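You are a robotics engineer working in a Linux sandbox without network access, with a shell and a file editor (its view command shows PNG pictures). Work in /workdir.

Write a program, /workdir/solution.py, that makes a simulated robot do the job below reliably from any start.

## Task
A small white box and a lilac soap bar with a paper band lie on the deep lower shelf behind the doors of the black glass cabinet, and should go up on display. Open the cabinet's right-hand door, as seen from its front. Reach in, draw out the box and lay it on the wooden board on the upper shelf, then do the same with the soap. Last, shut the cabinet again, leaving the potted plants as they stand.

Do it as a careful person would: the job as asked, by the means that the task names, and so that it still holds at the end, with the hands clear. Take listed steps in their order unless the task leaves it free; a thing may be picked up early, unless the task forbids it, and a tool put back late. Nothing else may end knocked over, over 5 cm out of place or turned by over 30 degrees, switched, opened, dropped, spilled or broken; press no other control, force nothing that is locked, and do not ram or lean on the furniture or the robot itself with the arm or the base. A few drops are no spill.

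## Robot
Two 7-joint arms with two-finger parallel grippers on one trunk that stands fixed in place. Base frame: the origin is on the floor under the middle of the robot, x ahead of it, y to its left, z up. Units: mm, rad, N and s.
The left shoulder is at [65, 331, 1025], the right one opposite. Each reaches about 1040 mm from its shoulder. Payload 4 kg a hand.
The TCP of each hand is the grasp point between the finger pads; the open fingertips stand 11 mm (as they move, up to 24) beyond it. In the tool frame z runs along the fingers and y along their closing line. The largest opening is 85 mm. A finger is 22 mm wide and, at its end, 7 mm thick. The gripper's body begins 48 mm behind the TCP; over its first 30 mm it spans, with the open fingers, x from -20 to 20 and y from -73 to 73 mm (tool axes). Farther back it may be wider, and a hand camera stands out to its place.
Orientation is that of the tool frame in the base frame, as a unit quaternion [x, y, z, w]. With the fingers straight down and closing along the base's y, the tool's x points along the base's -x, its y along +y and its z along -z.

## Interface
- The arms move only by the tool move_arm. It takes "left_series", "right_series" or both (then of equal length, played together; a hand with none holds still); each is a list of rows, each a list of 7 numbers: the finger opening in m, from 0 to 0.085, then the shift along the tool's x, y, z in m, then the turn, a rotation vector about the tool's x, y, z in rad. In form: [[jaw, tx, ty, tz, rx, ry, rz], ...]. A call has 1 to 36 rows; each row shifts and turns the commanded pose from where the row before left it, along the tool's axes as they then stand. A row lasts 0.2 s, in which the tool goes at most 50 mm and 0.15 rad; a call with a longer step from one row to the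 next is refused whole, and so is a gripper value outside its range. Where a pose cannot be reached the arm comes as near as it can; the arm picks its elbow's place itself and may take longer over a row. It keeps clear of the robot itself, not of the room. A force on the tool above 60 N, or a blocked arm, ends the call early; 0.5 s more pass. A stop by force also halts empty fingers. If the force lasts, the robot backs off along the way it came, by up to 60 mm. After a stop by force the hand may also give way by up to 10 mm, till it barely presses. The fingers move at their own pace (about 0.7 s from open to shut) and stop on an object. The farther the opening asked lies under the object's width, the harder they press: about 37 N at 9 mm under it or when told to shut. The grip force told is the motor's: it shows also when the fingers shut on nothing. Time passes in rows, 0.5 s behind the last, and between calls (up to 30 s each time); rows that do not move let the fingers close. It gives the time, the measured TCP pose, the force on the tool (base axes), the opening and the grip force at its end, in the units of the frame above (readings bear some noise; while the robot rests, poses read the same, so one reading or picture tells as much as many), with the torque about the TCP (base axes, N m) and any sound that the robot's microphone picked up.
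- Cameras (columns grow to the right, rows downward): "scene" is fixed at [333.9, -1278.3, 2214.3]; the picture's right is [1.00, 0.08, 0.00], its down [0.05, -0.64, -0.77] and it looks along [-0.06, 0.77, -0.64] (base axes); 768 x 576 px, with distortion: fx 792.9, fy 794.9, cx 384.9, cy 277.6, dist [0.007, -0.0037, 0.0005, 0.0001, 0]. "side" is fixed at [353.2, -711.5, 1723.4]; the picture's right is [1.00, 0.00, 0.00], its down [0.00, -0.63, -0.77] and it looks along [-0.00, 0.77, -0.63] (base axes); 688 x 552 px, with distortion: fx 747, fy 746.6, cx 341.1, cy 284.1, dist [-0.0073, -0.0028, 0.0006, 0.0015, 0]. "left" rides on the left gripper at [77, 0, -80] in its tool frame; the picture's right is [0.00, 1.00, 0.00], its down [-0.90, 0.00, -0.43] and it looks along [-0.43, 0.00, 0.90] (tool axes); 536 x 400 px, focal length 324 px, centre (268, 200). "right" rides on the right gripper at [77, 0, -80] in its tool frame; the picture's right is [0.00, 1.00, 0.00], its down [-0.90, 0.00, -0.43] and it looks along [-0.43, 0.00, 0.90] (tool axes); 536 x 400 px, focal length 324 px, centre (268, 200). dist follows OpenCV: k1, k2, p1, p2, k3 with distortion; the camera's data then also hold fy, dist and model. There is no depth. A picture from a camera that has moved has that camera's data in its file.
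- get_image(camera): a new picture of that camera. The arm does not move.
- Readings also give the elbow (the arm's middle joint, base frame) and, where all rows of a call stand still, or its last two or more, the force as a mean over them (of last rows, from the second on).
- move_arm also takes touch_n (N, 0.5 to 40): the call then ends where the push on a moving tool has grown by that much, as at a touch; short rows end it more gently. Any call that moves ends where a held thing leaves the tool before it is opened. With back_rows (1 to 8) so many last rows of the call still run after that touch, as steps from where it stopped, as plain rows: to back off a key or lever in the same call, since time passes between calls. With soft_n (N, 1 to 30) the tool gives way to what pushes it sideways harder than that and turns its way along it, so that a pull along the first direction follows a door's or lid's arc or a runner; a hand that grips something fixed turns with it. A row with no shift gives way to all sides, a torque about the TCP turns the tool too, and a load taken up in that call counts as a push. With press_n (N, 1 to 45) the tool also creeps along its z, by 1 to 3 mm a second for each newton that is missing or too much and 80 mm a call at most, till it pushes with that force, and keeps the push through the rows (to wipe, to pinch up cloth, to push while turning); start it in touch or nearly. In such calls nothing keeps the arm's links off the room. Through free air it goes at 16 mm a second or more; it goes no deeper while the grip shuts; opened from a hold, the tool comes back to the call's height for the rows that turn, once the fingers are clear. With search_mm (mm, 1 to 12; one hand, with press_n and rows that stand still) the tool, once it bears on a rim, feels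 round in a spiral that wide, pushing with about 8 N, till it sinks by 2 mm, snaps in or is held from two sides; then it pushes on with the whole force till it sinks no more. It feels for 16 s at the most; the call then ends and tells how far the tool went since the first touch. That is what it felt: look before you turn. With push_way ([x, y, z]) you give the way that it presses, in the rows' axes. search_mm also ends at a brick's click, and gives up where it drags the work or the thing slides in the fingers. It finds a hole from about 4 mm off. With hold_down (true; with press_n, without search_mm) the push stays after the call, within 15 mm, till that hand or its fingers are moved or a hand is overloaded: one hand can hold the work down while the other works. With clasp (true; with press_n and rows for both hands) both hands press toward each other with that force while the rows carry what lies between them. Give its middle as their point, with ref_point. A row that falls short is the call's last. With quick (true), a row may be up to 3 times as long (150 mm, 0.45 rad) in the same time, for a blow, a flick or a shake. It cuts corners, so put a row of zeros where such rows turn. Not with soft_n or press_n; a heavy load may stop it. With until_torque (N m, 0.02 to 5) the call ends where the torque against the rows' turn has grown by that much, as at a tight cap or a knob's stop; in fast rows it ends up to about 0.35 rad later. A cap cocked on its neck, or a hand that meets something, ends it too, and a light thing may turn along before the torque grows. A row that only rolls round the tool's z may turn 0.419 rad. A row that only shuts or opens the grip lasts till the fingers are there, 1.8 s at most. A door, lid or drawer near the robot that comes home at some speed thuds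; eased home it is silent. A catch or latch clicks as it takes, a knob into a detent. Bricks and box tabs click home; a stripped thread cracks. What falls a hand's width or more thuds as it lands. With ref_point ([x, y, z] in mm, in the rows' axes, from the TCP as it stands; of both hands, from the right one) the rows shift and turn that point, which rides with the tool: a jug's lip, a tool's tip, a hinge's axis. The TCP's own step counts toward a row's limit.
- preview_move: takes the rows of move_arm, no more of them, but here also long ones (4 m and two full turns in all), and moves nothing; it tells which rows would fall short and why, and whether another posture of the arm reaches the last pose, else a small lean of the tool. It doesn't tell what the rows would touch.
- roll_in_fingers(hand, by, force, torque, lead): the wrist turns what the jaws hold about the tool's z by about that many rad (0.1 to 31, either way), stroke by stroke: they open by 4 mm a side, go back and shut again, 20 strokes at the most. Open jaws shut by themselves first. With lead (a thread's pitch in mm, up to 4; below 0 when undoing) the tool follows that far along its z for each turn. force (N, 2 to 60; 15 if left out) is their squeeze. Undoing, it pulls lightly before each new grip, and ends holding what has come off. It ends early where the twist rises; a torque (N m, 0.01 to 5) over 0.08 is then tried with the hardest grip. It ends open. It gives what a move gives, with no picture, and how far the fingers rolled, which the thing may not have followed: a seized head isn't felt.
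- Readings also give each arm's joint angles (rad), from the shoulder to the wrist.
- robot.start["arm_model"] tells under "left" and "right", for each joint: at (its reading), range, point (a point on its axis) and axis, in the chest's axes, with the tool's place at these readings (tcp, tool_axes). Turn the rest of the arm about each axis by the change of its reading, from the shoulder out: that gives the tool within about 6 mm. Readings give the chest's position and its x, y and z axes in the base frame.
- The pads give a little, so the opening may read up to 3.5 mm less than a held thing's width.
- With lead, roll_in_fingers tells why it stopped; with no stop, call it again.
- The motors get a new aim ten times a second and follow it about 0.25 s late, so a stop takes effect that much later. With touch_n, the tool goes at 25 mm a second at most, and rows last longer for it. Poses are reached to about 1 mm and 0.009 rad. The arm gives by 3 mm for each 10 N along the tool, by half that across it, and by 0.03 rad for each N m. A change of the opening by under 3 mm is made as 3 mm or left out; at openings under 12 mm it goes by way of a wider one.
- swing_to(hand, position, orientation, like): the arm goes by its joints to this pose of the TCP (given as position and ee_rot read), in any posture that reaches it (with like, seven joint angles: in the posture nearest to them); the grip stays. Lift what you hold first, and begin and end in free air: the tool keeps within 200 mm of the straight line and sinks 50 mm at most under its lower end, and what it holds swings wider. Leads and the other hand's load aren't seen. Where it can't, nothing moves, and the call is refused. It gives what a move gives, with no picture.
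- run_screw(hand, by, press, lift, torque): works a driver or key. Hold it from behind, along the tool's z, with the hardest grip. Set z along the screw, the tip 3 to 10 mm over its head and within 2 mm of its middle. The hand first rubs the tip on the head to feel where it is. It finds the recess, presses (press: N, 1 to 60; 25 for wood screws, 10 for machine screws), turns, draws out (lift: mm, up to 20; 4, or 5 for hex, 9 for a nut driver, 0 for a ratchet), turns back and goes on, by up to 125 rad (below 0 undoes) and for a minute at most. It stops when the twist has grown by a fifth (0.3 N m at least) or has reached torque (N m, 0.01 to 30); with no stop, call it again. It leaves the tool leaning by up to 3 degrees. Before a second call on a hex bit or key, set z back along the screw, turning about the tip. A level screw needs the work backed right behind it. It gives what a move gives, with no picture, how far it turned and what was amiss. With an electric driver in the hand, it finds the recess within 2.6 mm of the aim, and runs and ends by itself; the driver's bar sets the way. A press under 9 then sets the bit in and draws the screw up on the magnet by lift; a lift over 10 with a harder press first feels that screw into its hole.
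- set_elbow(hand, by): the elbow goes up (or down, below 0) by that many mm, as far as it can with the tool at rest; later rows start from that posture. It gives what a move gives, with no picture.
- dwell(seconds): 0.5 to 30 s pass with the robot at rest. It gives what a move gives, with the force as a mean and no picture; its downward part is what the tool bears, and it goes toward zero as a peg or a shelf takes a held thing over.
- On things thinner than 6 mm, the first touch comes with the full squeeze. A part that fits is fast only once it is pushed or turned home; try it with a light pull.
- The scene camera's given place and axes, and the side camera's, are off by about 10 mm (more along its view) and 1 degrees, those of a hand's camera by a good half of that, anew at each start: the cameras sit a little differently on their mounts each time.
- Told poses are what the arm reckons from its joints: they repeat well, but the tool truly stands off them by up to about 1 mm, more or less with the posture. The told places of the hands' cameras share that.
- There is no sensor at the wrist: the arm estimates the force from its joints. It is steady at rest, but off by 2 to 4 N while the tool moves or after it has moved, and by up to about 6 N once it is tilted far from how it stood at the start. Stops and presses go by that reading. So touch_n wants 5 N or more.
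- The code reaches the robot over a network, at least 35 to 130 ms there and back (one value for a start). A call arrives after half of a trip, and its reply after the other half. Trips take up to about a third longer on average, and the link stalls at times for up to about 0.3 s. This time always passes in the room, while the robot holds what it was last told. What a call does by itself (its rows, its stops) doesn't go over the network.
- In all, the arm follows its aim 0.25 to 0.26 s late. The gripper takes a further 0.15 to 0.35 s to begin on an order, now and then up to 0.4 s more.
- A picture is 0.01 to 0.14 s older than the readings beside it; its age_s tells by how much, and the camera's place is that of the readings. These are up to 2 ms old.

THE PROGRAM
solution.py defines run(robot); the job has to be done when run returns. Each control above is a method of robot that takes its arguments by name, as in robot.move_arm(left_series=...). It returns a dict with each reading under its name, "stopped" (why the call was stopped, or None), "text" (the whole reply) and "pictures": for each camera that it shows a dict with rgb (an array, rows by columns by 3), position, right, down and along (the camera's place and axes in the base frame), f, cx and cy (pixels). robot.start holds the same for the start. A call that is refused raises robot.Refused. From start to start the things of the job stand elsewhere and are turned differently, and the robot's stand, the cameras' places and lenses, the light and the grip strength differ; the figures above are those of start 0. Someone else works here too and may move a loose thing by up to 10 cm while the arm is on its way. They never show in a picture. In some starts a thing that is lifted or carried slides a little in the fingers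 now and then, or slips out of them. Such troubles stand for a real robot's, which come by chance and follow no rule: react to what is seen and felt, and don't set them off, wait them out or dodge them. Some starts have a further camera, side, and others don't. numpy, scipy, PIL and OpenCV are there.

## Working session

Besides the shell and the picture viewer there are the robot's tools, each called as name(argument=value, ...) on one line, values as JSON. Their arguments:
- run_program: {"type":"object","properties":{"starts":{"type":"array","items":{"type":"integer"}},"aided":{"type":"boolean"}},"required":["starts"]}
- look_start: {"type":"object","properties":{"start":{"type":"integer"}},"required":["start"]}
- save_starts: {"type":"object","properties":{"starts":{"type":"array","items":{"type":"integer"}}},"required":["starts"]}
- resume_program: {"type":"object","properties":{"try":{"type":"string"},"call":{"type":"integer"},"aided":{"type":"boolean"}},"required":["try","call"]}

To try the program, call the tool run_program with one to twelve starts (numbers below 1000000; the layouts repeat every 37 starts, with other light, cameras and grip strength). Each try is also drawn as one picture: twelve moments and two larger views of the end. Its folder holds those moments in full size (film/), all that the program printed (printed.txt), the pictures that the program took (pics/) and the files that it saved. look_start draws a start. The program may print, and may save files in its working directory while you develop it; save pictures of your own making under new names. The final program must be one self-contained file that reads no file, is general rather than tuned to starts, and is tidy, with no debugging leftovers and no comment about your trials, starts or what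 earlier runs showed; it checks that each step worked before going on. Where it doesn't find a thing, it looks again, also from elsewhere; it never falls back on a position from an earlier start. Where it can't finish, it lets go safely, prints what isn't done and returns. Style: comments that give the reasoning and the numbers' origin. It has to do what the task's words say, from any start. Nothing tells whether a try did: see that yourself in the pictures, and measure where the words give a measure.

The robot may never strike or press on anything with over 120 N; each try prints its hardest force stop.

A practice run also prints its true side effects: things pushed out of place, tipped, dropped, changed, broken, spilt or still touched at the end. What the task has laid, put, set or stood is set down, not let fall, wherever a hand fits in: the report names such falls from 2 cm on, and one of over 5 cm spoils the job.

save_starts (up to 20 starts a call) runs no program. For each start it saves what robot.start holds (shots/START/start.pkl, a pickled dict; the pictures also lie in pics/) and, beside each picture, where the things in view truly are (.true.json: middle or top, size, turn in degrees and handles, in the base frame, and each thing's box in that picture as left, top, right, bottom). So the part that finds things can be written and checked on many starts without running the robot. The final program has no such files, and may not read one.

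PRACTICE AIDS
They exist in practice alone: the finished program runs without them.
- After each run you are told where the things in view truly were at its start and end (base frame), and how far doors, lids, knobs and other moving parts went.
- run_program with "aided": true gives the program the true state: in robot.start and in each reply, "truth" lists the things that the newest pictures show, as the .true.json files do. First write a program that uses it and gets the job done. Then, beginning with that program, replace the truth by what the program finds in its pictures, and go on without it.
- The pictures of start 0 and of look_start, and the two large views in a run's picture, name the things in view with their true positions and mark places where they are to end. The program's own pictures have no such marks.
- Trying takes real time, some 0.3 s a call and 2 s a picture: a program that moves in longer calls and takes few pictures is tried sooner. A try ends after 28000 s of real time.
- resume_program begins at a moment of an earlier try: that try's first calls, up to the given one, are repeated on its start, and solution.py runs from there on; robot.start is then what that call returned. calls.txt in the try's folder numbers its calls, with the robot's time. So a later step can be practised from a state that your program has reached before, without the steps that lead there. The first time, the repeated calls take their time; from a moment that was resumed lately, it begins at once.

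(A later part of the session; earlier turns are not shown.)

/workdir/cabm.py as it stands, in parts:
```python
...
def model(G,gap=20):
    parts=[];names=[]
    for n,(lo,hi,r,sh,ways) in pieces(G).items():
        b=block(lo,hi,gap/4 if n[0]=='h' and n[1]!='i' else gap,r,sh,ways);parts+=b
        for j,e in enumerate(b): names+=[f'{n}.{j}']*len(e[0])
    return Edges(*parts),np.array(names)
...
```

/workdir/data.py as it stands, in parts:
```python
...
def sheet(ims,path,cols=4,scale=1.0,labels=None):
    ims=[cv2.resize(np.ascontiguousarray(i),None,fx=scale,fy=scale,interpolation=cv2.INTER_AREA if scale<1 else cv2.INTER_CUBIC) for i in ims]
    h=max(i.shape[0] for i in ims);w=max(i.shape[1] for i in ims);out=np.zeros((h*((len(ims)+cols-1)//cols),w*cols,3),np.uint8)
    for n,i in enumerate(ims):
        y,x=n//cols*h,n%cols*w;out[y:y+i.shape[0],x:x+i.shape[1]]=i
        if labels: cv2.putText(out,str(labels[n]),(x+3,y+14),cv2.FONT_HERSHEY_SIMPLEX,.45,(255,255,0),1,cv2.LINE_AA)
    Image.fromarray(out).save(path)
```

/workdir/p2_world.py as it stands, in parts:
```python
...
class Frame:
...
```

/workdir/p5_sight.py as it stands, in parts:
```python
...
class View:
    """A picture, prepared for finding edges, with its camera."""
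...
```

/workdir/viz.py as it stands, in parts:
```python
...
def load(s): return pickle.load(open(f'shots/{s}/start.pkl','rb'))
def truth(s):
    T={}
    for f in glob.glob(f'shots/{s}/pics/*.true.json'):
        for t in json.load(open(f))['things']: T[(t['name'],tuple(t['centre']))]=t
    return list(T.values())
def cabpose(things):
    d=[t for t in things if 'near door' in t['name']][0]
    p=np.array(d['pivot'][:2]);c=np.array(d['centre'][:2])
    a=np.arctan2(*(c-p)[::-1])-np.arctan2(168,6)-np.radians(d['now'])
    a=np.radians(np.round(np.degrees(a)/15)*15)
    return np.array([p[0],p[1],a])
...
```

```bash
cd /workdir; cat p6_door.py aided.py solution.py; cat tmp/fitpad.py
```

```text
from p4_body import *

OTHER = {"left": "right", "right": "left"}
BAR_HEADING, BAR_OPENING, BAR_BACK = np.radians(45), 24.0, 45.0


class Cell(Body):
    def __init__(self, robot):
        super().__init__(robot)
        self.cabinet, self.door, self.things = None, 0.0, {}
        self.way, self.open_grips, self.bar_offset, self.at_door = None, None, np.zeros(3), False

    def balls(self, hand, q=None):
        q = self.joints(hand) if q is None else q
        at, radius = self.arms[hand].balls(q, np.array(HAND_BALLS + finger_balls(self.jaw[hand]), float))
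        return at.reshape(-1, 3), np.tile(radius, len(at))

    def space(self, hand, opening=None, door=None, alone=False, touching=False, overhead=MONSTERA):
        at, radius = self.balls(OTHER[hand])
        other = (at[:9], radius[:9]) if alone else (at, radius)
        leaf = self.cabinet.turned(self.door if door is None else door)
        opening = self.jaw[hand] if opening is None else opening
        solids = [(self.cabinet, np.concatenate([CABINET, FAR_HANDLE, ROOM, overhead])), (leaf, DOOR)]
        solids += [thing.solid(self.cabinet) for thing in self.things.values() if thing.centre is not None and thing is not self.held]
        if touching:
            return Space(self.arms[hand], [], other, opening, touchable=solids)
        return Space(self.arms[hand], solids + [(leaf, NEAR_HANDLE)], other, opening, self.held.balls() if self.held else ())

    def duck(self, hand):
        """A wrist that starts among the monstera's low leaves goes straight down first, and back if need be."""
        at, radius = self.balls(hand)
        near = box_distance(self.cabinet.from_base(at), MONSTERA[1:2]) - radius < 25
        if near.any():
            space, (position, axes) = self.space(hand, overhead=MONSTERA[:1]), self.aim[hand]
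            depth = (at[:, 2] + radius)[near].max() - MONSTERA[1, 0, 2] + 25
            shifts = np.array([(-back, 0, -depth) for back in (0, 20, 40, 70)]) @ self.cabinet.rot.T
            lines, follows = space.arm.track(np.tile(self.joints(hand), (4, 1)), *straight((position, axes), (position + shifts, np.array([axes] * 4))))
            rooms = np.minimum(space.clearance(lines), 30).mean(axis=1) - 100 * ~follows.all(axis=1) - np.arange(4)
            print("duck", hand, depth, rooms)  #DEV
            self.shift(hand, shifts[np.argmax(rooms)], 15)

    def make_way(self, hand, balls, doors=()):
        """Move an idle arm out of the room that the other arm and the door will sweep."""
        arm, here = self.arms[hand], self.joints(hand)
        swept = Space(arm, [(self.cabinet.turned(angle), np.concatenate([DOOR, NEAR_HANDLE])) for angle in doors], balls)
        if swept.clearance(here)[0] > 28:
            return
        anywhere = self.rng.uniform(arm.easy_low, arm.easy_high, (4000, 7))
        known = np.array([here, self.robot.start[hand + "_joint angles"]])[np.arange(4000) % 2]
        goals = np.clip(known + (anywhere - known) * self.rng.random((4000, 1)), arm.easy_low + 0.1, arm.easy_high - 0.1)
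        goals = goals[self.space(hand).clearance(goals) > 30]
        goals = goals[swept.clearance(goals) > 30]
        print('make way', len(goals))  #DEV
        if self.travel(self.space(hand), goals[:400]) is None:
            raise Stuck(f"the {hand} arm finds no place to wait")

    def bar_pose(self, angle, way, back=0.0):
        """Tool poses that hold the handle's bar 11 mm inside the foremost corner of the pads."""
        pitch, up, rate = np.transpose(way)
        leaf, heading = self.cabinet.turned(angle), np.clip(BAR_HEADING + rate * angle, -1.0, 1.0)
        corner = 24 * np.cos(pitch) + 11 * np.sin(pitch)
        place = HANDLE + self.bar_offset - level(heading) * (corner - 11 + back)[..., None] + np.multiply.outer(15 * np.sin(pitch) + 12, [0, 0, 1])
        return leaf.to_base(place), leaf.rot @ aimed(heading, pitch, up)

    def door_ways(self, widest, let_go):
        """Ways (pitch, camera side, turn in the fingers) that swing the door farthest, with their postures."""
        arm, grips = self.arms["right"], []
        for pitch in np.radians([0, 20, 35, 45, 55]):
            for up in (1, -1):
                grips += [np.r_[q, pitch, up, 0] for q in arm.postures(*self.bar_pose(0, (pitch, up, 0), BAR_BACK), 36)]
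        grips = np.reshape(grips, (-1, 10))
        grips = grips[arm.easy(grips[:, :7]) & (self.space("right", BAR_OPENING, 0, alone=True).clearance(grips[:, :7]) > 15)]
        if not len(grips):
            raise Stuck("the handle is out of reach")
        grips = grips[self.rng.integers(len(grips), size=2500)]
        paths, ways, best = grips[:, None, :7], grips[:, 7:], None
        ways[:, 2] = self.rng.uniform(-1.8, 0.2, len(ways))
        for angle in np.arange(0, widest + 0.01, np.radians(5)):
            space = self.space("right", 8.0, angle, alone=True, touching=True)
            q, good = arm.refine(paths[:, -1], *self.bar_pose(angle, ways), 8)
            good &= arm.easy(q) & (space.clearance(q) > (20 if angle > 0.2 else 5))
            paths, ways = np.concatenate([paths, q[:, None]], axis=1)[good], ways[good]
            if len(ways) < 4:
                break
            free = np.ones(len(ways), bool)
            if let_go:
                q, free = arm.refine(paths[:, -1], *self.bar_pose(angle, ways, BAR_BACK), 8)
                free &= arm.easy(q) & (space.clearance(q) > 20)
            if free.sum() >= 4:
                best = angle, paths[free], ways[free]
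        if best is None:
            raise Stuck("the door can't be swung from here")
        return best

    def ease(self, axes):
        """Shift the grip point so that the force along these axes of the door dies down."""
        force = self.force("right") @ self.cabinet.turned(self.door).rot * axes
        self.bar_offset = self.bar_offset + 0.15 * (force - np.clip(force, -3, 3))

    def take_handle(self):
        self.grip("right", BAR_OPENING)
        self.glide("right", *zip(self.bar_pose(self.door, self.way)), 5, touch_n=8)
        if not 5 < self.grip("right", 0) < 12:
            self.grip("right", BAR_OPENING)
            self.glide("right", *zip(self.bar_pose(self.door, self.way, BAR_BACK)))
            return False
        print("handle", self.width("right"), self.force("right"))  #DEV
        self.ease([1, 1, 1] if self.door == 0 else [0, 1, 1])
        self.at_door = True
        return True

    def leave_handle(self):
        self.grip("right", BAR_OPENING)
        self.glide("right", *zip(self.bar_pose(self.door, self.way, BAR_BACK)), 15)
        self.at_door = False

    def swing_door(self, angle, step=3.0, **options):
        angles = np.linspace(self.door, angle, int(np.degrees(abs(angle - self.door)) / step) + 2)[1:]
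        for part in np.array_split(angles, (len(angles) + 7) // 8):
            stopped = self.send("right", *map(np.array, zip(*(self.bar_pose(a, self.way) for a in part))), loaded=True, **options)
            self.door = part[-1]
            print("door %.1f" % np.degrees(self.door), (self.force("right") @ self.cabinet.turned(self.door).rot).round(1), self.width("right"), self.bar_offset.round(1), {k: v for k, v in self.now.items() if "sound" in k or "hear" in k})  #DEV
            if stopped or self.width("right") < 4:
                return False
            self.ease([0, 1, 1])
        return True

    def open_door(self, let_go):
        for hand in self.arms:
            self.duck(hand)
        widest, paths, ways = self.door_ways(np.radians(100 if let_go else 90), let_go)
        costs = 300 * np.abs(ways[:, 2])
        self.jaw["right"] = BAR_OPENING
        plan = self.search(self.space("right", alone=True), paths[:, 0], costs, 30.0)
        if plan is None:
            raise Stuck("no way to the handle")
        k = np.argmin(sweep(paths[:, 0], plan[0][-1]) + 0.01 * costs)
        self.make_way("left", self.balls("right", np.vstack([plan[0][::4], paths[k, ::2]])), np.linspace(0.2, widest, 7))
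        if not self.follow(self.space("right"), *plan) and self.travel(self.space("right"), paths[k, :1]) is None:
            raise Stuck("no way to the handle")
        self.way, self.open_grips = ways[k], (paths[:, -1], ways)
        print("way", np.degrees(widest), self.way)  #DEV
        self.sight_handle()
        if not self.take_handle():
            raise Stuck("the handle was missed")
        if not (self.swing_door(np.radians(4), 1.0) and self.swing_door(widest)):
            raise Stuck("the door did not open")
        if let_go:
            self.leave_handle()

    def shut_door(self):
        if not self.at_door:
            q, ways = self.open_grips
            q, good = self.arms["right"].refine(q, *self.bar_pose(self.door, ways, BAR_BACK), 8)
            self.jaw["right"] = BAR_OPENING
            k = self.travel(self.space("right"), q[good])
            if k is None:
                raise Stuck("no way back to the handle")
            self.way = ways[good][k]
            self.sight_handle()
            if not self.take_handle():
                raise Stuck("the handle was missed")
        angles = np.linspace(self.door, 0, 12)
        path = self.arms["right"].track(self.joints("right"), *map(np.array, zip(*(self.bar_pose(a, self.way) for a in angles))))[0][0]
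        self.make_way("left", self.balls("right", path), angles)
        if not self.swing_door(np.radians(3)):
            raise Stuck("the door did not swing back")
        self.swing_door(np.radians(-1), 0.5, touch_n=10)
        self.door = 0.0
        self.leave_handle()
import pickle,time
from p7_shelf import *
from dev import true_cab,things_of
class Aided(Shelf):
    def __init__(s,robot):
        super().__init__(robot);s.cabinet=true_cab(things_of(robot.start['truth']));s.shots=[]
        for h in s.arms: s.shots.append(dict(tag='start',hand=h,pic=robot.start['pictures'][h],truth=things_of(robot.start['truth']),pose=s.pose(h),width=s.width(h),held=None,door=0,cab=(*s.cabinet.origin[:2],s.cabinet.yaw),q={h:s.joints(h) for h in s.arms}))
    def shot(s,hand,tag):
        r=s.robot.get_image(camera=hand)
        s.shots.append(dict(tag=tag,hand=hand,pic=r['pictures'][hand],truth=things_of(r['truth']),pose=s.pose(hand),width=s.width(hand),held=s.held and (s.held.name,s.held.in_hand),door=s.door,cab=(*s.cabinet.origin[:2],s.cabinet.yaw),q={h:s.joints(h) for h in s.arms}))
        return things_of(r['truth'])
    def sight_handle(s):
        s.shot('right','handle')
        if s.door==0 and not s.glide('right',*zip(s.bar_pose(0,s.way,BAR_BACK+45))):
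            s.shot('right','handle_far');s.glide('right',*zip(s.bar_pose(0,s.way,BAR_BACK)))
    def look(s,hand):
        for t in s.shot(hand,'look'):
            n=t['name'].split()[-1]
            if n in s.things and s.things[n] is not s.held:
                c=s.cabinet.from_base(t['centre']);th=s.things[n]
                foot=min((LOWER,UPPER,BOARD_TOP),key=lambda z:abs(z-c[2]+th.size[2]/2));c[2]=foot+th.size[2]/2
                th.centre,th.yaw=c,wrap(np.radians(t['yaw'])-s.cabinet.yaw,np.pi)
    def seek(s,hand,thing): s.survey(hand,False)
import sys,pickle,time;sys.path.insert(0,'/workdir')
from aided import *
def run(robot):
    c=Aided(robot)
    try: c.job()
    finally:
        pickle.dump(c.log,open('log.pkl','wb'));pickle.dump(c.shots,open('shots.pkl','wb'))
import sys;sys.path.insert(0,'/workdir')
from t_pad import *
import p5_sight
rng=np.random.default_rng(0)
Ps=[startpad(viz.load(k),h) for k in range(37) for h in ('left','right')]
PAD.update(outer=6.4,heel=35.5)
names=list(PAD)
for it in range(4):
    ed=pad_edges(85.);A=np.zeros((len(names),)*2);b=np.zeros(len(names));Es=[];T=[]
    mods=[]
    for n in names:
        PAD[n]+=.1;mods.append(pad_edges(85.));PAD[n]-=.1
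    for v,_,eye,axes in Ps:
        e,sd,tally=mount_error([(v,ed,eye,axes)],rng);Es.append(e);T.append(tally[0,0]/tally[0,1])
        px,_,n,_,sh=v.trace(ed,*corrected(eye,axes,e+np.vstack([np.zeros(6),np.diag(MOUNT_DOUBT)*.02])));sh=sh[0];n=unit(n[0,sh]);px=px[:,sh]
        off,tr=v.offsets(px[0],n,ed.shade[sh],3)
        Jc=((px[1:]-px[0])*n).sum(2)/.02
        Jp=np.array([((v.trace(m,*corrected(eye,axes,e))[0][sh]-px[0])*n).sum(1)/.1 if len(m.point)==len(ed.point) else 0*off for m in mods])
        Hcc=np.eye(6)+(Jc*tr)@Jc.T;Hpc=(Jp*tr)@Jc.T;gc=Jc@(tr*off)-e/MOUNT_DOUBT
        A+=(Jp*tr)@Jp.T-Hpc@np.linalg.solve(Hcc,Hpc.T);b+=Jp@(tr*off)-Hpc@np.linalg.solve(Hcc,gc)
    d=np.linalg.solve(A+np.eye(len(b))*.5,b)
    Es=np.array(Es);print(Es.mean(0).round(3),Es.std(0).round(3),np.percentile(T,[0,10,50,90]).round(2))
    for n,x in zip(names,d): PAD[n]+=x
    print({k:round(v,2) for k,v in PAD.items()},np.sqrt(np.diag(np.linalg.inv(A+np.eye(len(b))*.5))).round(2))
```

```bash
cd /workdir; cat p7_shelf.py
```

```text
from p6_door import *

PITCH = np.radians(32)
GRIP_HEIGHT = 25.5


class Thing:
    def __init__(self, name, size, squeeze=0.0):
        self.name, self.size, self.squeeze = name, np.array(size, float), squeeze
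        self.centre, self.yaw, self.in_hand = None, 0.0, None

    @property
    def foot(self):
        return self.centre[2] - self.size[2] / 2

    def solid(self, cabinet):
        half = self.size / 2
        return cabinet.turned(self.yaw, self.centre), np.array([[-half, half]]) + [0, 0, self.centre[2]]

    def distance(self, points):
        return block_distance(points, self.centre, np.asarray(self.yaw), self.size)

    def balls(self):
        """Balls, in the tool frame, that cover the thing as it is held."""
        offset, skew = self.in_hand
        ring = outline(offset, np.asarray(skew), self.size - 20)
        return np.c_[ring @ aimed(0.0, PITCH), np.full(len(ring), 15.0)]


def on_tool(points, positions, axes):
    return points @ np.swapaxes(axes, -1, -2) + positions[..., None, :]


def backed(position, axes, distance):
    return position - axes[..., 2] * distance


class Draws(dict):
    """Random choices, thinned out together."""

    __getattr__, __setattr__ = dict.__getitem__, dict.__setitem__

    def keep(self, which):
        return Draws({name: values[which] for name, values in self.items()})


class Shelf(Cell):
    def __init__(self, robot):
        super().__init__(robot)
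        self.box, self.soap = Thing("box", (100, 40, 26), 9.0), Thing("soap", (75, 50, 26), 22.0)
        self.board = Thing("board", (220, 140, 14))
        self.things = {thing.name: thing for thing in (self.box, self.soap, self.board)}

    def hand_room(self, hand, positions, axes, opening=60.0):
        """Quick test of tool poses (n, poses) in the cabinet's frame: the room left for hand and wrist."""
        balls = np.array(HAND_BALLS + finger_balls(opening)[5::7] + finger_balls(opening)[6::7] + WRIST_BALLS, float)
        at = on_tool(balls[:, :3], positions, axes)
        fixed = np.concatenate([CABINET[4:], FAR_HANDLE])
        room = np.minimum(box_distance(at, fixed), box_distance(at @ about_z(self.door), DOOR)) - balls[:, 3]
        span = np.linalg.norm(at[..., -1, :] - self.cabinet.from_base(self.arms[hand].shoulder), axis=-1)
        return np.minimum(room.min(axis=-1), np.minimum(732 - span, span - 330)).min(axis=-1)

    def free_room(self, thing, points):
        """Room between points (..., n, 3) and the cabinet's walls, the plants and the other loose thing."""
        room = box_distance(points, CABINET[4:]).min(axis=-1)
        for other in (self.box, self.soap):
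            if other is not thing and other.centre is not None:
                room = np.minimum(room, other.distance(points))
        return room

    def fitting(self, hand, d, positions, axes, opening):
        room = self.hand_room(hand, positions, axes, opening)
        d.cost = d.cost + 400 / np.clip(room, 1, 30)
        return d.keep(room > 9)

    def headings(self, spots):
        """Random headings for tool positions (n, 3) that put the wrist, 255 mm behind, into the doorway."""
        wrist = self.rng.uniform(55, 280 + 0.6 * np.maximum(260 - spots[:, 0], 0))
        return np.arcsin(np.clip((spots[:, 1] - wrist) / 255, -0.9, 0.9))

    def grasps(self, hand, thing, d, most_skew):
        count = len(d.cost)
        d.across = (self.rng.random(count) < 0.35) & (thing.size[0] < 78)
        d.skew = self.rng.uniform(-most_skew, most_skew, count)
        d.heading = wrap(d.yaw - d.skew + d.across * np.pi / 2, np.pi)
        d.along = self.rng.uniform(-0.3, -0.08, count) * np.where(d.across, thing.size[1], thing.size[0])
        d.opening = np.minimum(np.where(d.across, thing.size[0], thing.size[1]) + self.rng.uniform(12, 40, count), 85.0)
        d = d.keep(np.flatnonzero(np.abs(d.centre[:, 1] - 255 * np.sin(d.heading) - 210) < 170)[:4000])
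        axes = aimed(d.heading, PITCH)
        at = d.centre + level(d.heading + d.skew) * d.along[:, None] + [0, 0, GRIP_HEIGHT - thing.size[2] / 2]
        fingers = on_tool(finger_points(d.opening), at, axes)
        own, others = block_distance(fingers, d.centre, d.yaw, thing.size), self.free_room(thing, fingers)
        d.grasp_at = np.stack([at + [0, 0, 22] - 45 * level(d.heading), backed(at, axes, 25), at, at + [0, 0, 12]], axis=1)
        d.grasp_axes = np.stack([axes] * 4, axis=1)
        d.cost = d.cost + 2000 * d.skew ** 2 + 0.06 * (d.along + 10) ** 2 + 200 / np.clip(own, 1, 12) + 150 / np.clip(others, 1, 12)
        d = d.keep((own > 3.5) & (others > 3.0))
        return self.fitting(hand, d, d.grasp_at, d.grasp_axes, 70.0)

    def drags(self, hand, thing, count=12000):
        """Strokes that press both fingertips on a thing's top and slide it, turning it as the hand turns."""
        d, share = Draws(cost=np.zeros(count)), np.linspace(0, 1, 6)
        spot = np.c_[self.rng.uniform((110 if thing.foot < UPPER - 5 else 140, 55), (330, 260), (count, 2)), np.full(count, thing.centre[2])]
        d.centre = thing.centre + (spot - thing.centre) * np.sqrt(self.rng.uniform(0.03, 1, (count, 1)))
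        bend = self.rng.normal(0, 30, (count, 1, 3)) * [1, 1, 0] * (4 * share * (1 - share))[:, None]
        centres = thing.centre + share[:, None] * (d.centre - thing.centre)[:, None] + bend
        length = np.linalg.norm(np.diff(centres, axis=1), axis=2).sum(axis=1)
        first = self.headings(centres[:, 0])
        slant = np.abs(level(first - thing.yaw)[:, :2]) + 1e-6
        lever = np.minimum(((thing.size[1::-1] / 2 - [6.5, 9.0]) / slant).min(axis=1), 32.0)
        most = 3.5e-4 * lever * length
        angle = np.clip(self.headings(d.centre) - first, -most, most)
        d.yaw, d.spread = wrap(thing.yaw + angle, np.pi), 2 * lever - 7
        axes = aimed(first[:, None] + angle[:, None] * share, self.rng.choice([PITCH, 0.8 * PITCH], (count, 1)))
        tips = np.c_[np.full(count, -11.0), np.zeros(count), tip_reach(d.spread)]
        at = centres + [0, 0, thing.size[2] / 2 - 3.0] - np.einsum("nkij,nj->nki", axes, tips)
        rest = self.free_room(thing, outline(thing.centre, np.asarray(thing.yaw), thing.size))
        rooms = self.free_room(thing, outline(centres[:, 1:], thing.yaw + angle[:, None] * share[1:], thing.size))
        d.drag_at = np.concatenate([at[:, :1] + [0, 0, 18] - 30 * level(first)[:, None], at[:, :1] + [0, 0, 9], at, at[:, -1:] + [0, 0, 14]], axis=1)
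        d.drag_axes = axes[:, [0, 0, 0, 1, 2, 3, 4, 5, 5]]
        d.cost = 110 + 0.2 * length + 30 * np.abs(angle) + 100 / np.clip(rooms.min(axis=1), 2, 15) + 200 / np.clip(rooms[:, -1], 2, 30)
        d = d.keep(np.flatnonzero((rooms.min(axis=1) > min(4.0, rest - 1)) & (centres[..., 0].min(axis=1) > min(90, thing.centre[0] - 1)))[:6000])
        return self.fitting(hand, d, d.drag_at[:, ::2], d.drag_axes[:, ::2], 40.0)

    def in_base(self, positions, axes):
        return self.cabinet.to_base(positions), self.cabinet.rot @ axes

    def doable(self, hand, d, kinds):
        """Of the draws, the cheapest whose strokes the arm can do: (cost, first kind, draw), or None."""
        found, order = [], np.argsort(d.cost)
        for k in order[np.unique(np.geomspace(1, len(order), 60).astype(int) - 1)] if len(order) else ():
            if len(found) > 3 or found and d.cost[k] > min(f[0] for f in found):
                break
            here, way = self.joints(hand)[None], 0.0
            for kind in kinds:
                space = self.space(hand, d.opening[k] if kind == "grasp" else d.spread[k], touching=True)
                entries = self.entries(space, *self.in_base(d[kind + "_at"][k], d[kind + "_axes"][k]), 7.0)
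                if len(entries) < 2:
                    break
                way += 0.02 * sweeps(entries, here).min() + 30 / len(entries)
            else:
                found.append((d.cost[k] + way, kinds[0], d.keep(k)))
        return min(found, key=lambda f: f[0], default=None)

    def next_stroke(self, hand, thing, most_skew):
        """A grasp; else a drag that leads to one; else a drag that turns the thing toward one."""
        d = Draws(cost=np.zeros(4000), centre=np.tile(thing.centre, (4000, 1)), yaw=np.full(4000, thing.yaw))
        plans = [self.doable(hand, self.grasps(hand, thing, d, most_skew), ["grasp"])]
        if not plans[0] or plans[0][0] > 190:
            d = self.drags(hand, thing)
            plans.append(self.doable(hand, self.grasps(hand, thing, d.keep(np.tile(np.arange(len(d.cost)), 3)), 0.03), ["drag", "grasp"]))
            if not any(plans):
                d.cost = d.cost + 600 * np.abs(wrap(d.yaw, np.pi / (2 if thing.size[0] < 78 else 1))) + 0.5 * np.linalg.norm(d.centre[:, :2] - [170, 170], axis=1)
                plans.append(self.doable(hand, d, ["drag"]))
        print("  plans", [p and round(p[0]) for p in plans])  #DEV
        return min(filter(None, plans), key=lambda plan: plan[0], default=(0, None, None))[1:]

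    def clear_way(self, hand, thing):
        """A drag that takes the other loose thing away from this one and from the room in front of it."""
        other = self.soap if thing is self.box else self.box
        if other.centre is None or abs(other.foot - thing.foot) > 20 or other.foot > UPPER + 5:
            return other, None
        d = self.drags(hand, other)
        lane = thing.centre + np.linspace(0, 1, 5)[:, None] * (np.r_[100, 170, thing.centre[2]] - thing.centre)
        d.cost = d.cost - 2 * np.minimum(np.linalg.norm(d.centre[:, None] - lane, axis=2).min(axis=1), 140)
        plan = self.doable(hand, d, ["drag"])
        return other, plan and plan[2]

    def go_near(self, hand, spots, spread, pitch=PITCH):
        """Take the tool, pointing in, through places (u, v, z) of the cabinet's frame, give or take a spread."""
        d = Draws(off=self.rng.uniform(-1, 1, (600, 3)), heading=self.rng.uniform(-1.0, 0.7, (600, 1)))
        d.at, d.axes = spots + (d.off * spread)[:, None], aimed(d.heading + np.zeros(len(spots)), pitch)
        d.cost = 8 * (d.off ** 2).sum(axis=1) + 20 * np.abs(d.heading[:, 0] - self.heading(hand) / 2)
        d = self.fitting(hand, d, d.at, d.axes, self.jaw[hand])
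        d = d.keep(np.argsort(d.cost)[np.unique(np.geomspace(1, len(d.cost), 20).astype(int) - 1)]) if len(d.cost) else d
        positions, axes = self.in_base(d.at, d.axes)
        k = self.reach(self.space(hand), positions, axes, room=12.0) if len(d.cost) else None
        return k is not None and not (len(spots) > 1 and self.glide(hand, positions[k, 1:], axes[k, 1:], 30))

    def heading(self, hand):
        along = self.pose(hand)[1][:, 2] @ self.cabinet.rot
        return np.arctan2(along[1], along[0])

    def front_edge(self):
        """How far out the upper shelf, or the board on it, stands."""
        if self.board.centre is None:
            return 10.0
        return min(44.0, outline(self.board.centre, np.asarray(self.board.yaw), self.board.size)[:, 0].min())

    def survey(self, hand, upper):
        spots, u = [(-30, 180, 1175)] if upper else [(90, 170, 860)], self.front_edge() - 60
        if not upper and self.pose(hand)[0][2] > UPPER:
            spots = [(u, 170, 1130), (u, 170, 1000), (u, 170, 860)] + spots
        if not any(self.go_near(hand, np.array(way), (10, 45, 10), np.radians(26)) for way in (spots, spots[-1:])):
            raise Stuck("the hand finds no way into the cabinet")
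        self.look(hand)

    def clamp(self, hand, thing, width):
        """Shut the fingers step by step till they squeeze as hard as the thing needs."""
        self.grip(hand, width + 1.0)
        while self.squeeze(hand) < thing.squeeze - 3 and self.jaw[hand] > width - 9:
            self.grip(hand, self.jaw[hand] - max(3.2, (thing.squeeze - self.squeeze(hand)) / 3.3 + 1))
        print("  clamp", self.jaw[hand], self.width(hand), self.squeeze(hand))  #DEV
        return self.holds(hand, width)

    def approach(self, hand, thing, positions, axes, opening):
        """Go to a stroke's beginning and look again. Gives the stroke, fitted to what is seen now, or None."""
        self.jaw[hand] = opening
        centre, yaw = thing.centre, thing.yaw
        if self.reach(self.space(hand), *self.in_base(positions[None], axes[None]), self.space(hand, touching=True), 6.0) is None:
            return None
        self.grip(hand, opening)
        self.look(hand)
        if thing.centre is None or np.linalg.norm(thing.centre - centre) > 6 or abs(wrap(thing.yaw - yaw, np.pi)) > 0.08:
            return None
        swing = about_z(0.5 * wrap(thing.yaw - yaw, np.pi))
        return self.in_base((positions - centre) @ swing.T + thing.centre, swing @ axes)

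    def drag(self, hand, thing, draw):
        print("  drag", thing.name, thing.centre.round(), round(np.degrees(thing.yaw)), "to", draw.centre.round(), round(np.degrees(draw.yaw)), "spread", draw.spread.round())  #DEV
        stroke = self.approach(hand, thing, draw.drag_at, draw.drag_axes, draw.spread)
        if stroke:
            positions, axes = stroke
            if not self.glide(hand, positions[1:2], axes[1:2], 8, touch_n=7):
                self.glide(hand, positions[2:8], axes[2:8], 8, loaded=True)
            print("   pressing", self.force(hand))  #DEV
            self.shift(hand, [0, 0, 16] - 12 * level(self.heading(hand) + self.cabinet.yaw), 10)
            self.look(hand)
            print("   now", thing.centre, np.degrees(thing.yaw))  #DEV

    def grasp(self, hand, thing, draw):
        print("  grasp", thing.name, thing.centre.round(), round(np.degrees(thing.yaw)), "heading %.0f skew %.0f along %.0f open %.0f" % (np.degrees(draw.heading), np.degrees(draw.skew), draw.along, draw.opening), "across" * int(draw.across))  #DEV
        stroke = self.approach(hand, thing, draw.grasp_at, draw.grasp_axes, draw.opening)
        if stroke:
            positions, axes = stroke
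            width = thing.size[0 if draw.across else 1]
            if not self.glide(hand, positions[1:3], axes[1:3], 8, touch_n=7) and self.clamp(hand, thing, width):
                thing.in_hand = np.array([-draw.along, 0, thing.size[2] / 2 - GRIP_HEIGHT]), draw.across * np.pi / 2
                if not self.shift(hand, [0, 0, 14], 8) and self.holds(hand, width):
                    self.look(hand)  #DEV
                    self.held, thing.hand, thing.across = thing, hand, width
                    return True
            self.grip(hand, draw.opening)
            self.glide(hand, positions[:1], axes[:1])
            self.look(hand)
        return False

    def pick(self, hand, thing):
        for attempt in range(14):
            if thing.centre is None:
                self.seek(hand, thing)
            kind, draw = self.next_stroke(hand, thing, np.radians(6 + attempt / 2))
            if kind == "grasp":
                if self.grasp(hand, thing, draw):
                    return
            elif kind == "drag" and attempt % 5 < 4:
                self.drag(hand, thing, draw)
            else:
                other, draw = self.clear_way(hand, thing)
                if draw:
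                    self.drag(hand, other, draw)
        raise Stuck(f"the {thing.name} could not be gripped")

    def spots(self, hand, thing, in_hand, opening):
        """Ways to lay a held thing wholly on the board."""
        board, count = self.board, 3000
        d = Draws(heading=self.rng.uniform(-1.0, 0.6, count), cost=np.zeros(count))
        d.centre = board.centre + np.c_[self.rng.uniform(-1, 1, (count, 2)) * (board.size[:2] / 2 - 25), np.zeros(count)] @ about_z(board.yaw).T
        d.centre[:, 2], d.yaw = BOARD_TOP + thing.size[2] / 2, d.heading + in_hand[1]
        ring = outline(d.centre, d.yaw, thing.size)
        inset = (board.size[:2] / 2 - np.abs((ring - board.centre) @ about_z(board.yaw))[..., :2]).min(axis=(1, 2))
        axes = aimed(d.heading, PITCH)
        at = d.centre - level(d.heading) * in_hand[0][0] - [0, 0, in_hand[0][2]]
        way_in = np.concatenate([ring, ring - 50 * level(d.heading)[:, None], on_tool(finger_points(opening), at, axes)], axis=1)
        room = self.free_room(thing, way_in)
        d.at = np.stack([at + [0, 0, 18] - 30 * level(d.heading), at + [0, 0, 16], at, at + [0, 0, 18] - 55 * level(d.heading)], axis=1)
        d.axes = np.stack([axes] * 4, axis=1)
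        d.cost = 250 / np.clip(inset + 2, 1, 18) + 150 / np.clip(room, 1, 18) + 0.5 * np.maximum(130 - d.centre[:, 0], 0)
        d = d.keep((inset > 2) & (room > 4) & (d.centre[:, 0] > 100))
        return self.fitting(hand, d, d.at, d.axes, opening)

    def lay(self, hand, thing):
        opening = min(85.0, thing.across + 16)
        for _ in range(4):
            d = self.spots(hand, thing, thing.in_hand, opening)
            if thing is self.box:
                later = self.spots(hand, self.soap, (np.array([12.0, 0, -12.5]), 0.0), 66.0)
                later = later.keep(np.argsort(later.cost)[:150])
                spare = block_distance(np.stack([later.centre, later.centre - 50 * level(later.heading)], axis=1), d.centre[:, None], d.yaw[:, None], thing.size)
                d.cost = d.cost + (later.cost + 4 * np.maximum(58 - spare, 0)).min(axis=1, initial=999)
            d = d.keep(np.argsort(d.cost)[:36:3])
            positions, axes = self.in_base(d.at, d.axes)
            k = self.reach(self.space(hand), positions, axes, self.space(hand, opening, touching=True), 6.0, 18.0) if len(d.cost) else None
            if k is None:
                continue
            seen = self.board.centre, self.board.yaw
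            self.look(hand)
            if np.linalg.norm(self.board.centre - seen[0]) > 8 or abs(wrap(self.board.yaw - seen[1], np.pi)) > 0.08:
                continue
            print("  lay at", d.centre[k].round(), np.degrees(d.yaw[k]).round(), "cost", d.cost[k].round())  #DEV
            self.glide(hand, positions[k, 1:2], axes[k, 1:2], 12)
            self.shift(hand, [0, 0, -17.5], 4, touch_n=6)
            print("  down", self.force(hand), self.cabinet.from_base(self.pose(hand)[0]))  #DEV
            self.grip(hand, opening)
            self.held, thing.centre, thing.yaw = None, d.centre[k], d.yaw[k]
            self.glide(hand, positions[k, 3:], axes[k, 3:], 12)
            self.look(hand)
            return
        raise Stuck(f"no place on the board for the {thing.name}")

    def carry_up(self, hand, thing):
        ahead = thing.in_hand[0][0] + thing.size[0] / 2
        u = self.front_edge() - ahead - 25
        spots = np.array([(u, 170, LOWER + 75), (u, 170, 900), (u, 170, 1000), (u, 170, 1135)])
        if not self.go_near(hand, spots, (6, 70, 8)) and not self.go_near(hand, spots[-1:], (6, 70, 8)):
            raise Stuck(f"no way up with the {thing.name}")
        self.look(hand)

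    def better_hand(self):
        d = Draws(cost=np.zeros(300))
        d.at = self.rng.uniform((200, 80, 769), (330, 240, 769), (300, 3))[:, None]
        d.at[::2, 0, 2] = BOARD_TOP + 40
        d.axes = aimed(self.rng.uniform(-0.9, 0.7, (300, 1)), PITCH)
        counts = {}
        for hand, arm in self.arms.items():
            space = self.space(hand, 60.0, np.radians(85), alone=True, touching=True)
            postures = [arm.postures(at[0], axes[0], 12) for at, axes in zip(*self.in_base(d.at, d.axes))]
            counts[hand] = sum(np.any(arm.easy(q) & (space.clearance(q) > 8)) for q in postures)
        print("coverage", counts)  #DEV
        return "right" if counts["right"] > 1.15 * counts["left"] else "left"

    def put_on_show(self, hand, thing):
        for _ in range(4):
            self.survey(hand, upper=False)
            self.pick(hand, thing)
            print("picked", thing.name, self.now["t"])  #DEV
            try:
                self.carry_up(hand, thing)
                self.lay(hand, thing)
                print("laid", thing.name, thing.centre, np.degrees(thing.yaw), self.now["t"])  #DEV
                return
            except Dropped:
                print("DROPPED at", self.cabinet.from_base(self.pose(hand)[0]), self.now["text"])  #DEV
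                self.held, thing.centre = None, None
                self.look(hand)

    def job(self):
        hand = self.better_hand()
        self.open_door(let_go=hand == "right")
        self.survey(hand, upper=True)
        for thing in (self.box, self.soap):
            self.put_on_show(hand, thing)
        self.survey(hand, upper=True)
        self.shut_door()
```

```bash
cd /workdir; export OMP_NUM_THREADS=1; cat > tmp/ov1.py <<'E'
import sys;sys.path.insert(0,'/workdir')
from cabm import *
ed,names=model(G,20);ims=[];L=[]
for k in map(int,sys.argv[1:]):
    st=viz.load(k);cab=Frame(*viz.cabpose(viz.truth(k)))
    for c in ('scene','side'):
        if c in st['pictures']:
            v=View(st['pictures'][c]);ims.append(v.rgb);L.append(f'{k} {c}')
data.sheet(ims,'tmp/m.png',3,.85,L)
E
python tmp/ov1.py 0 7 1 34 9 2; python - <<'E'
import sys;sys.path.insert(0,'/workdir')
import viz
print([ (k,'side' in viz.load(k)['pictures']) for k in range(37)])
E
```

```text
[(0, True), (1, True), (2, True), (3, True), (4, True), (5, True), (6, True), (7, True), (8, True), (9, True), (10, True), (11, True), (12, True), (13, True), (14, True), (15, True), (16, True), (17, True), (18, True), (19, True), (20, True), (21, True), (22, True), (23, True), (24, True), (25, True), (26, True), (27, True), (28, True), (29, True), (30, True), (31, True), (32, True), (33, True), (34, True), (35, True), (36, True)]
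```

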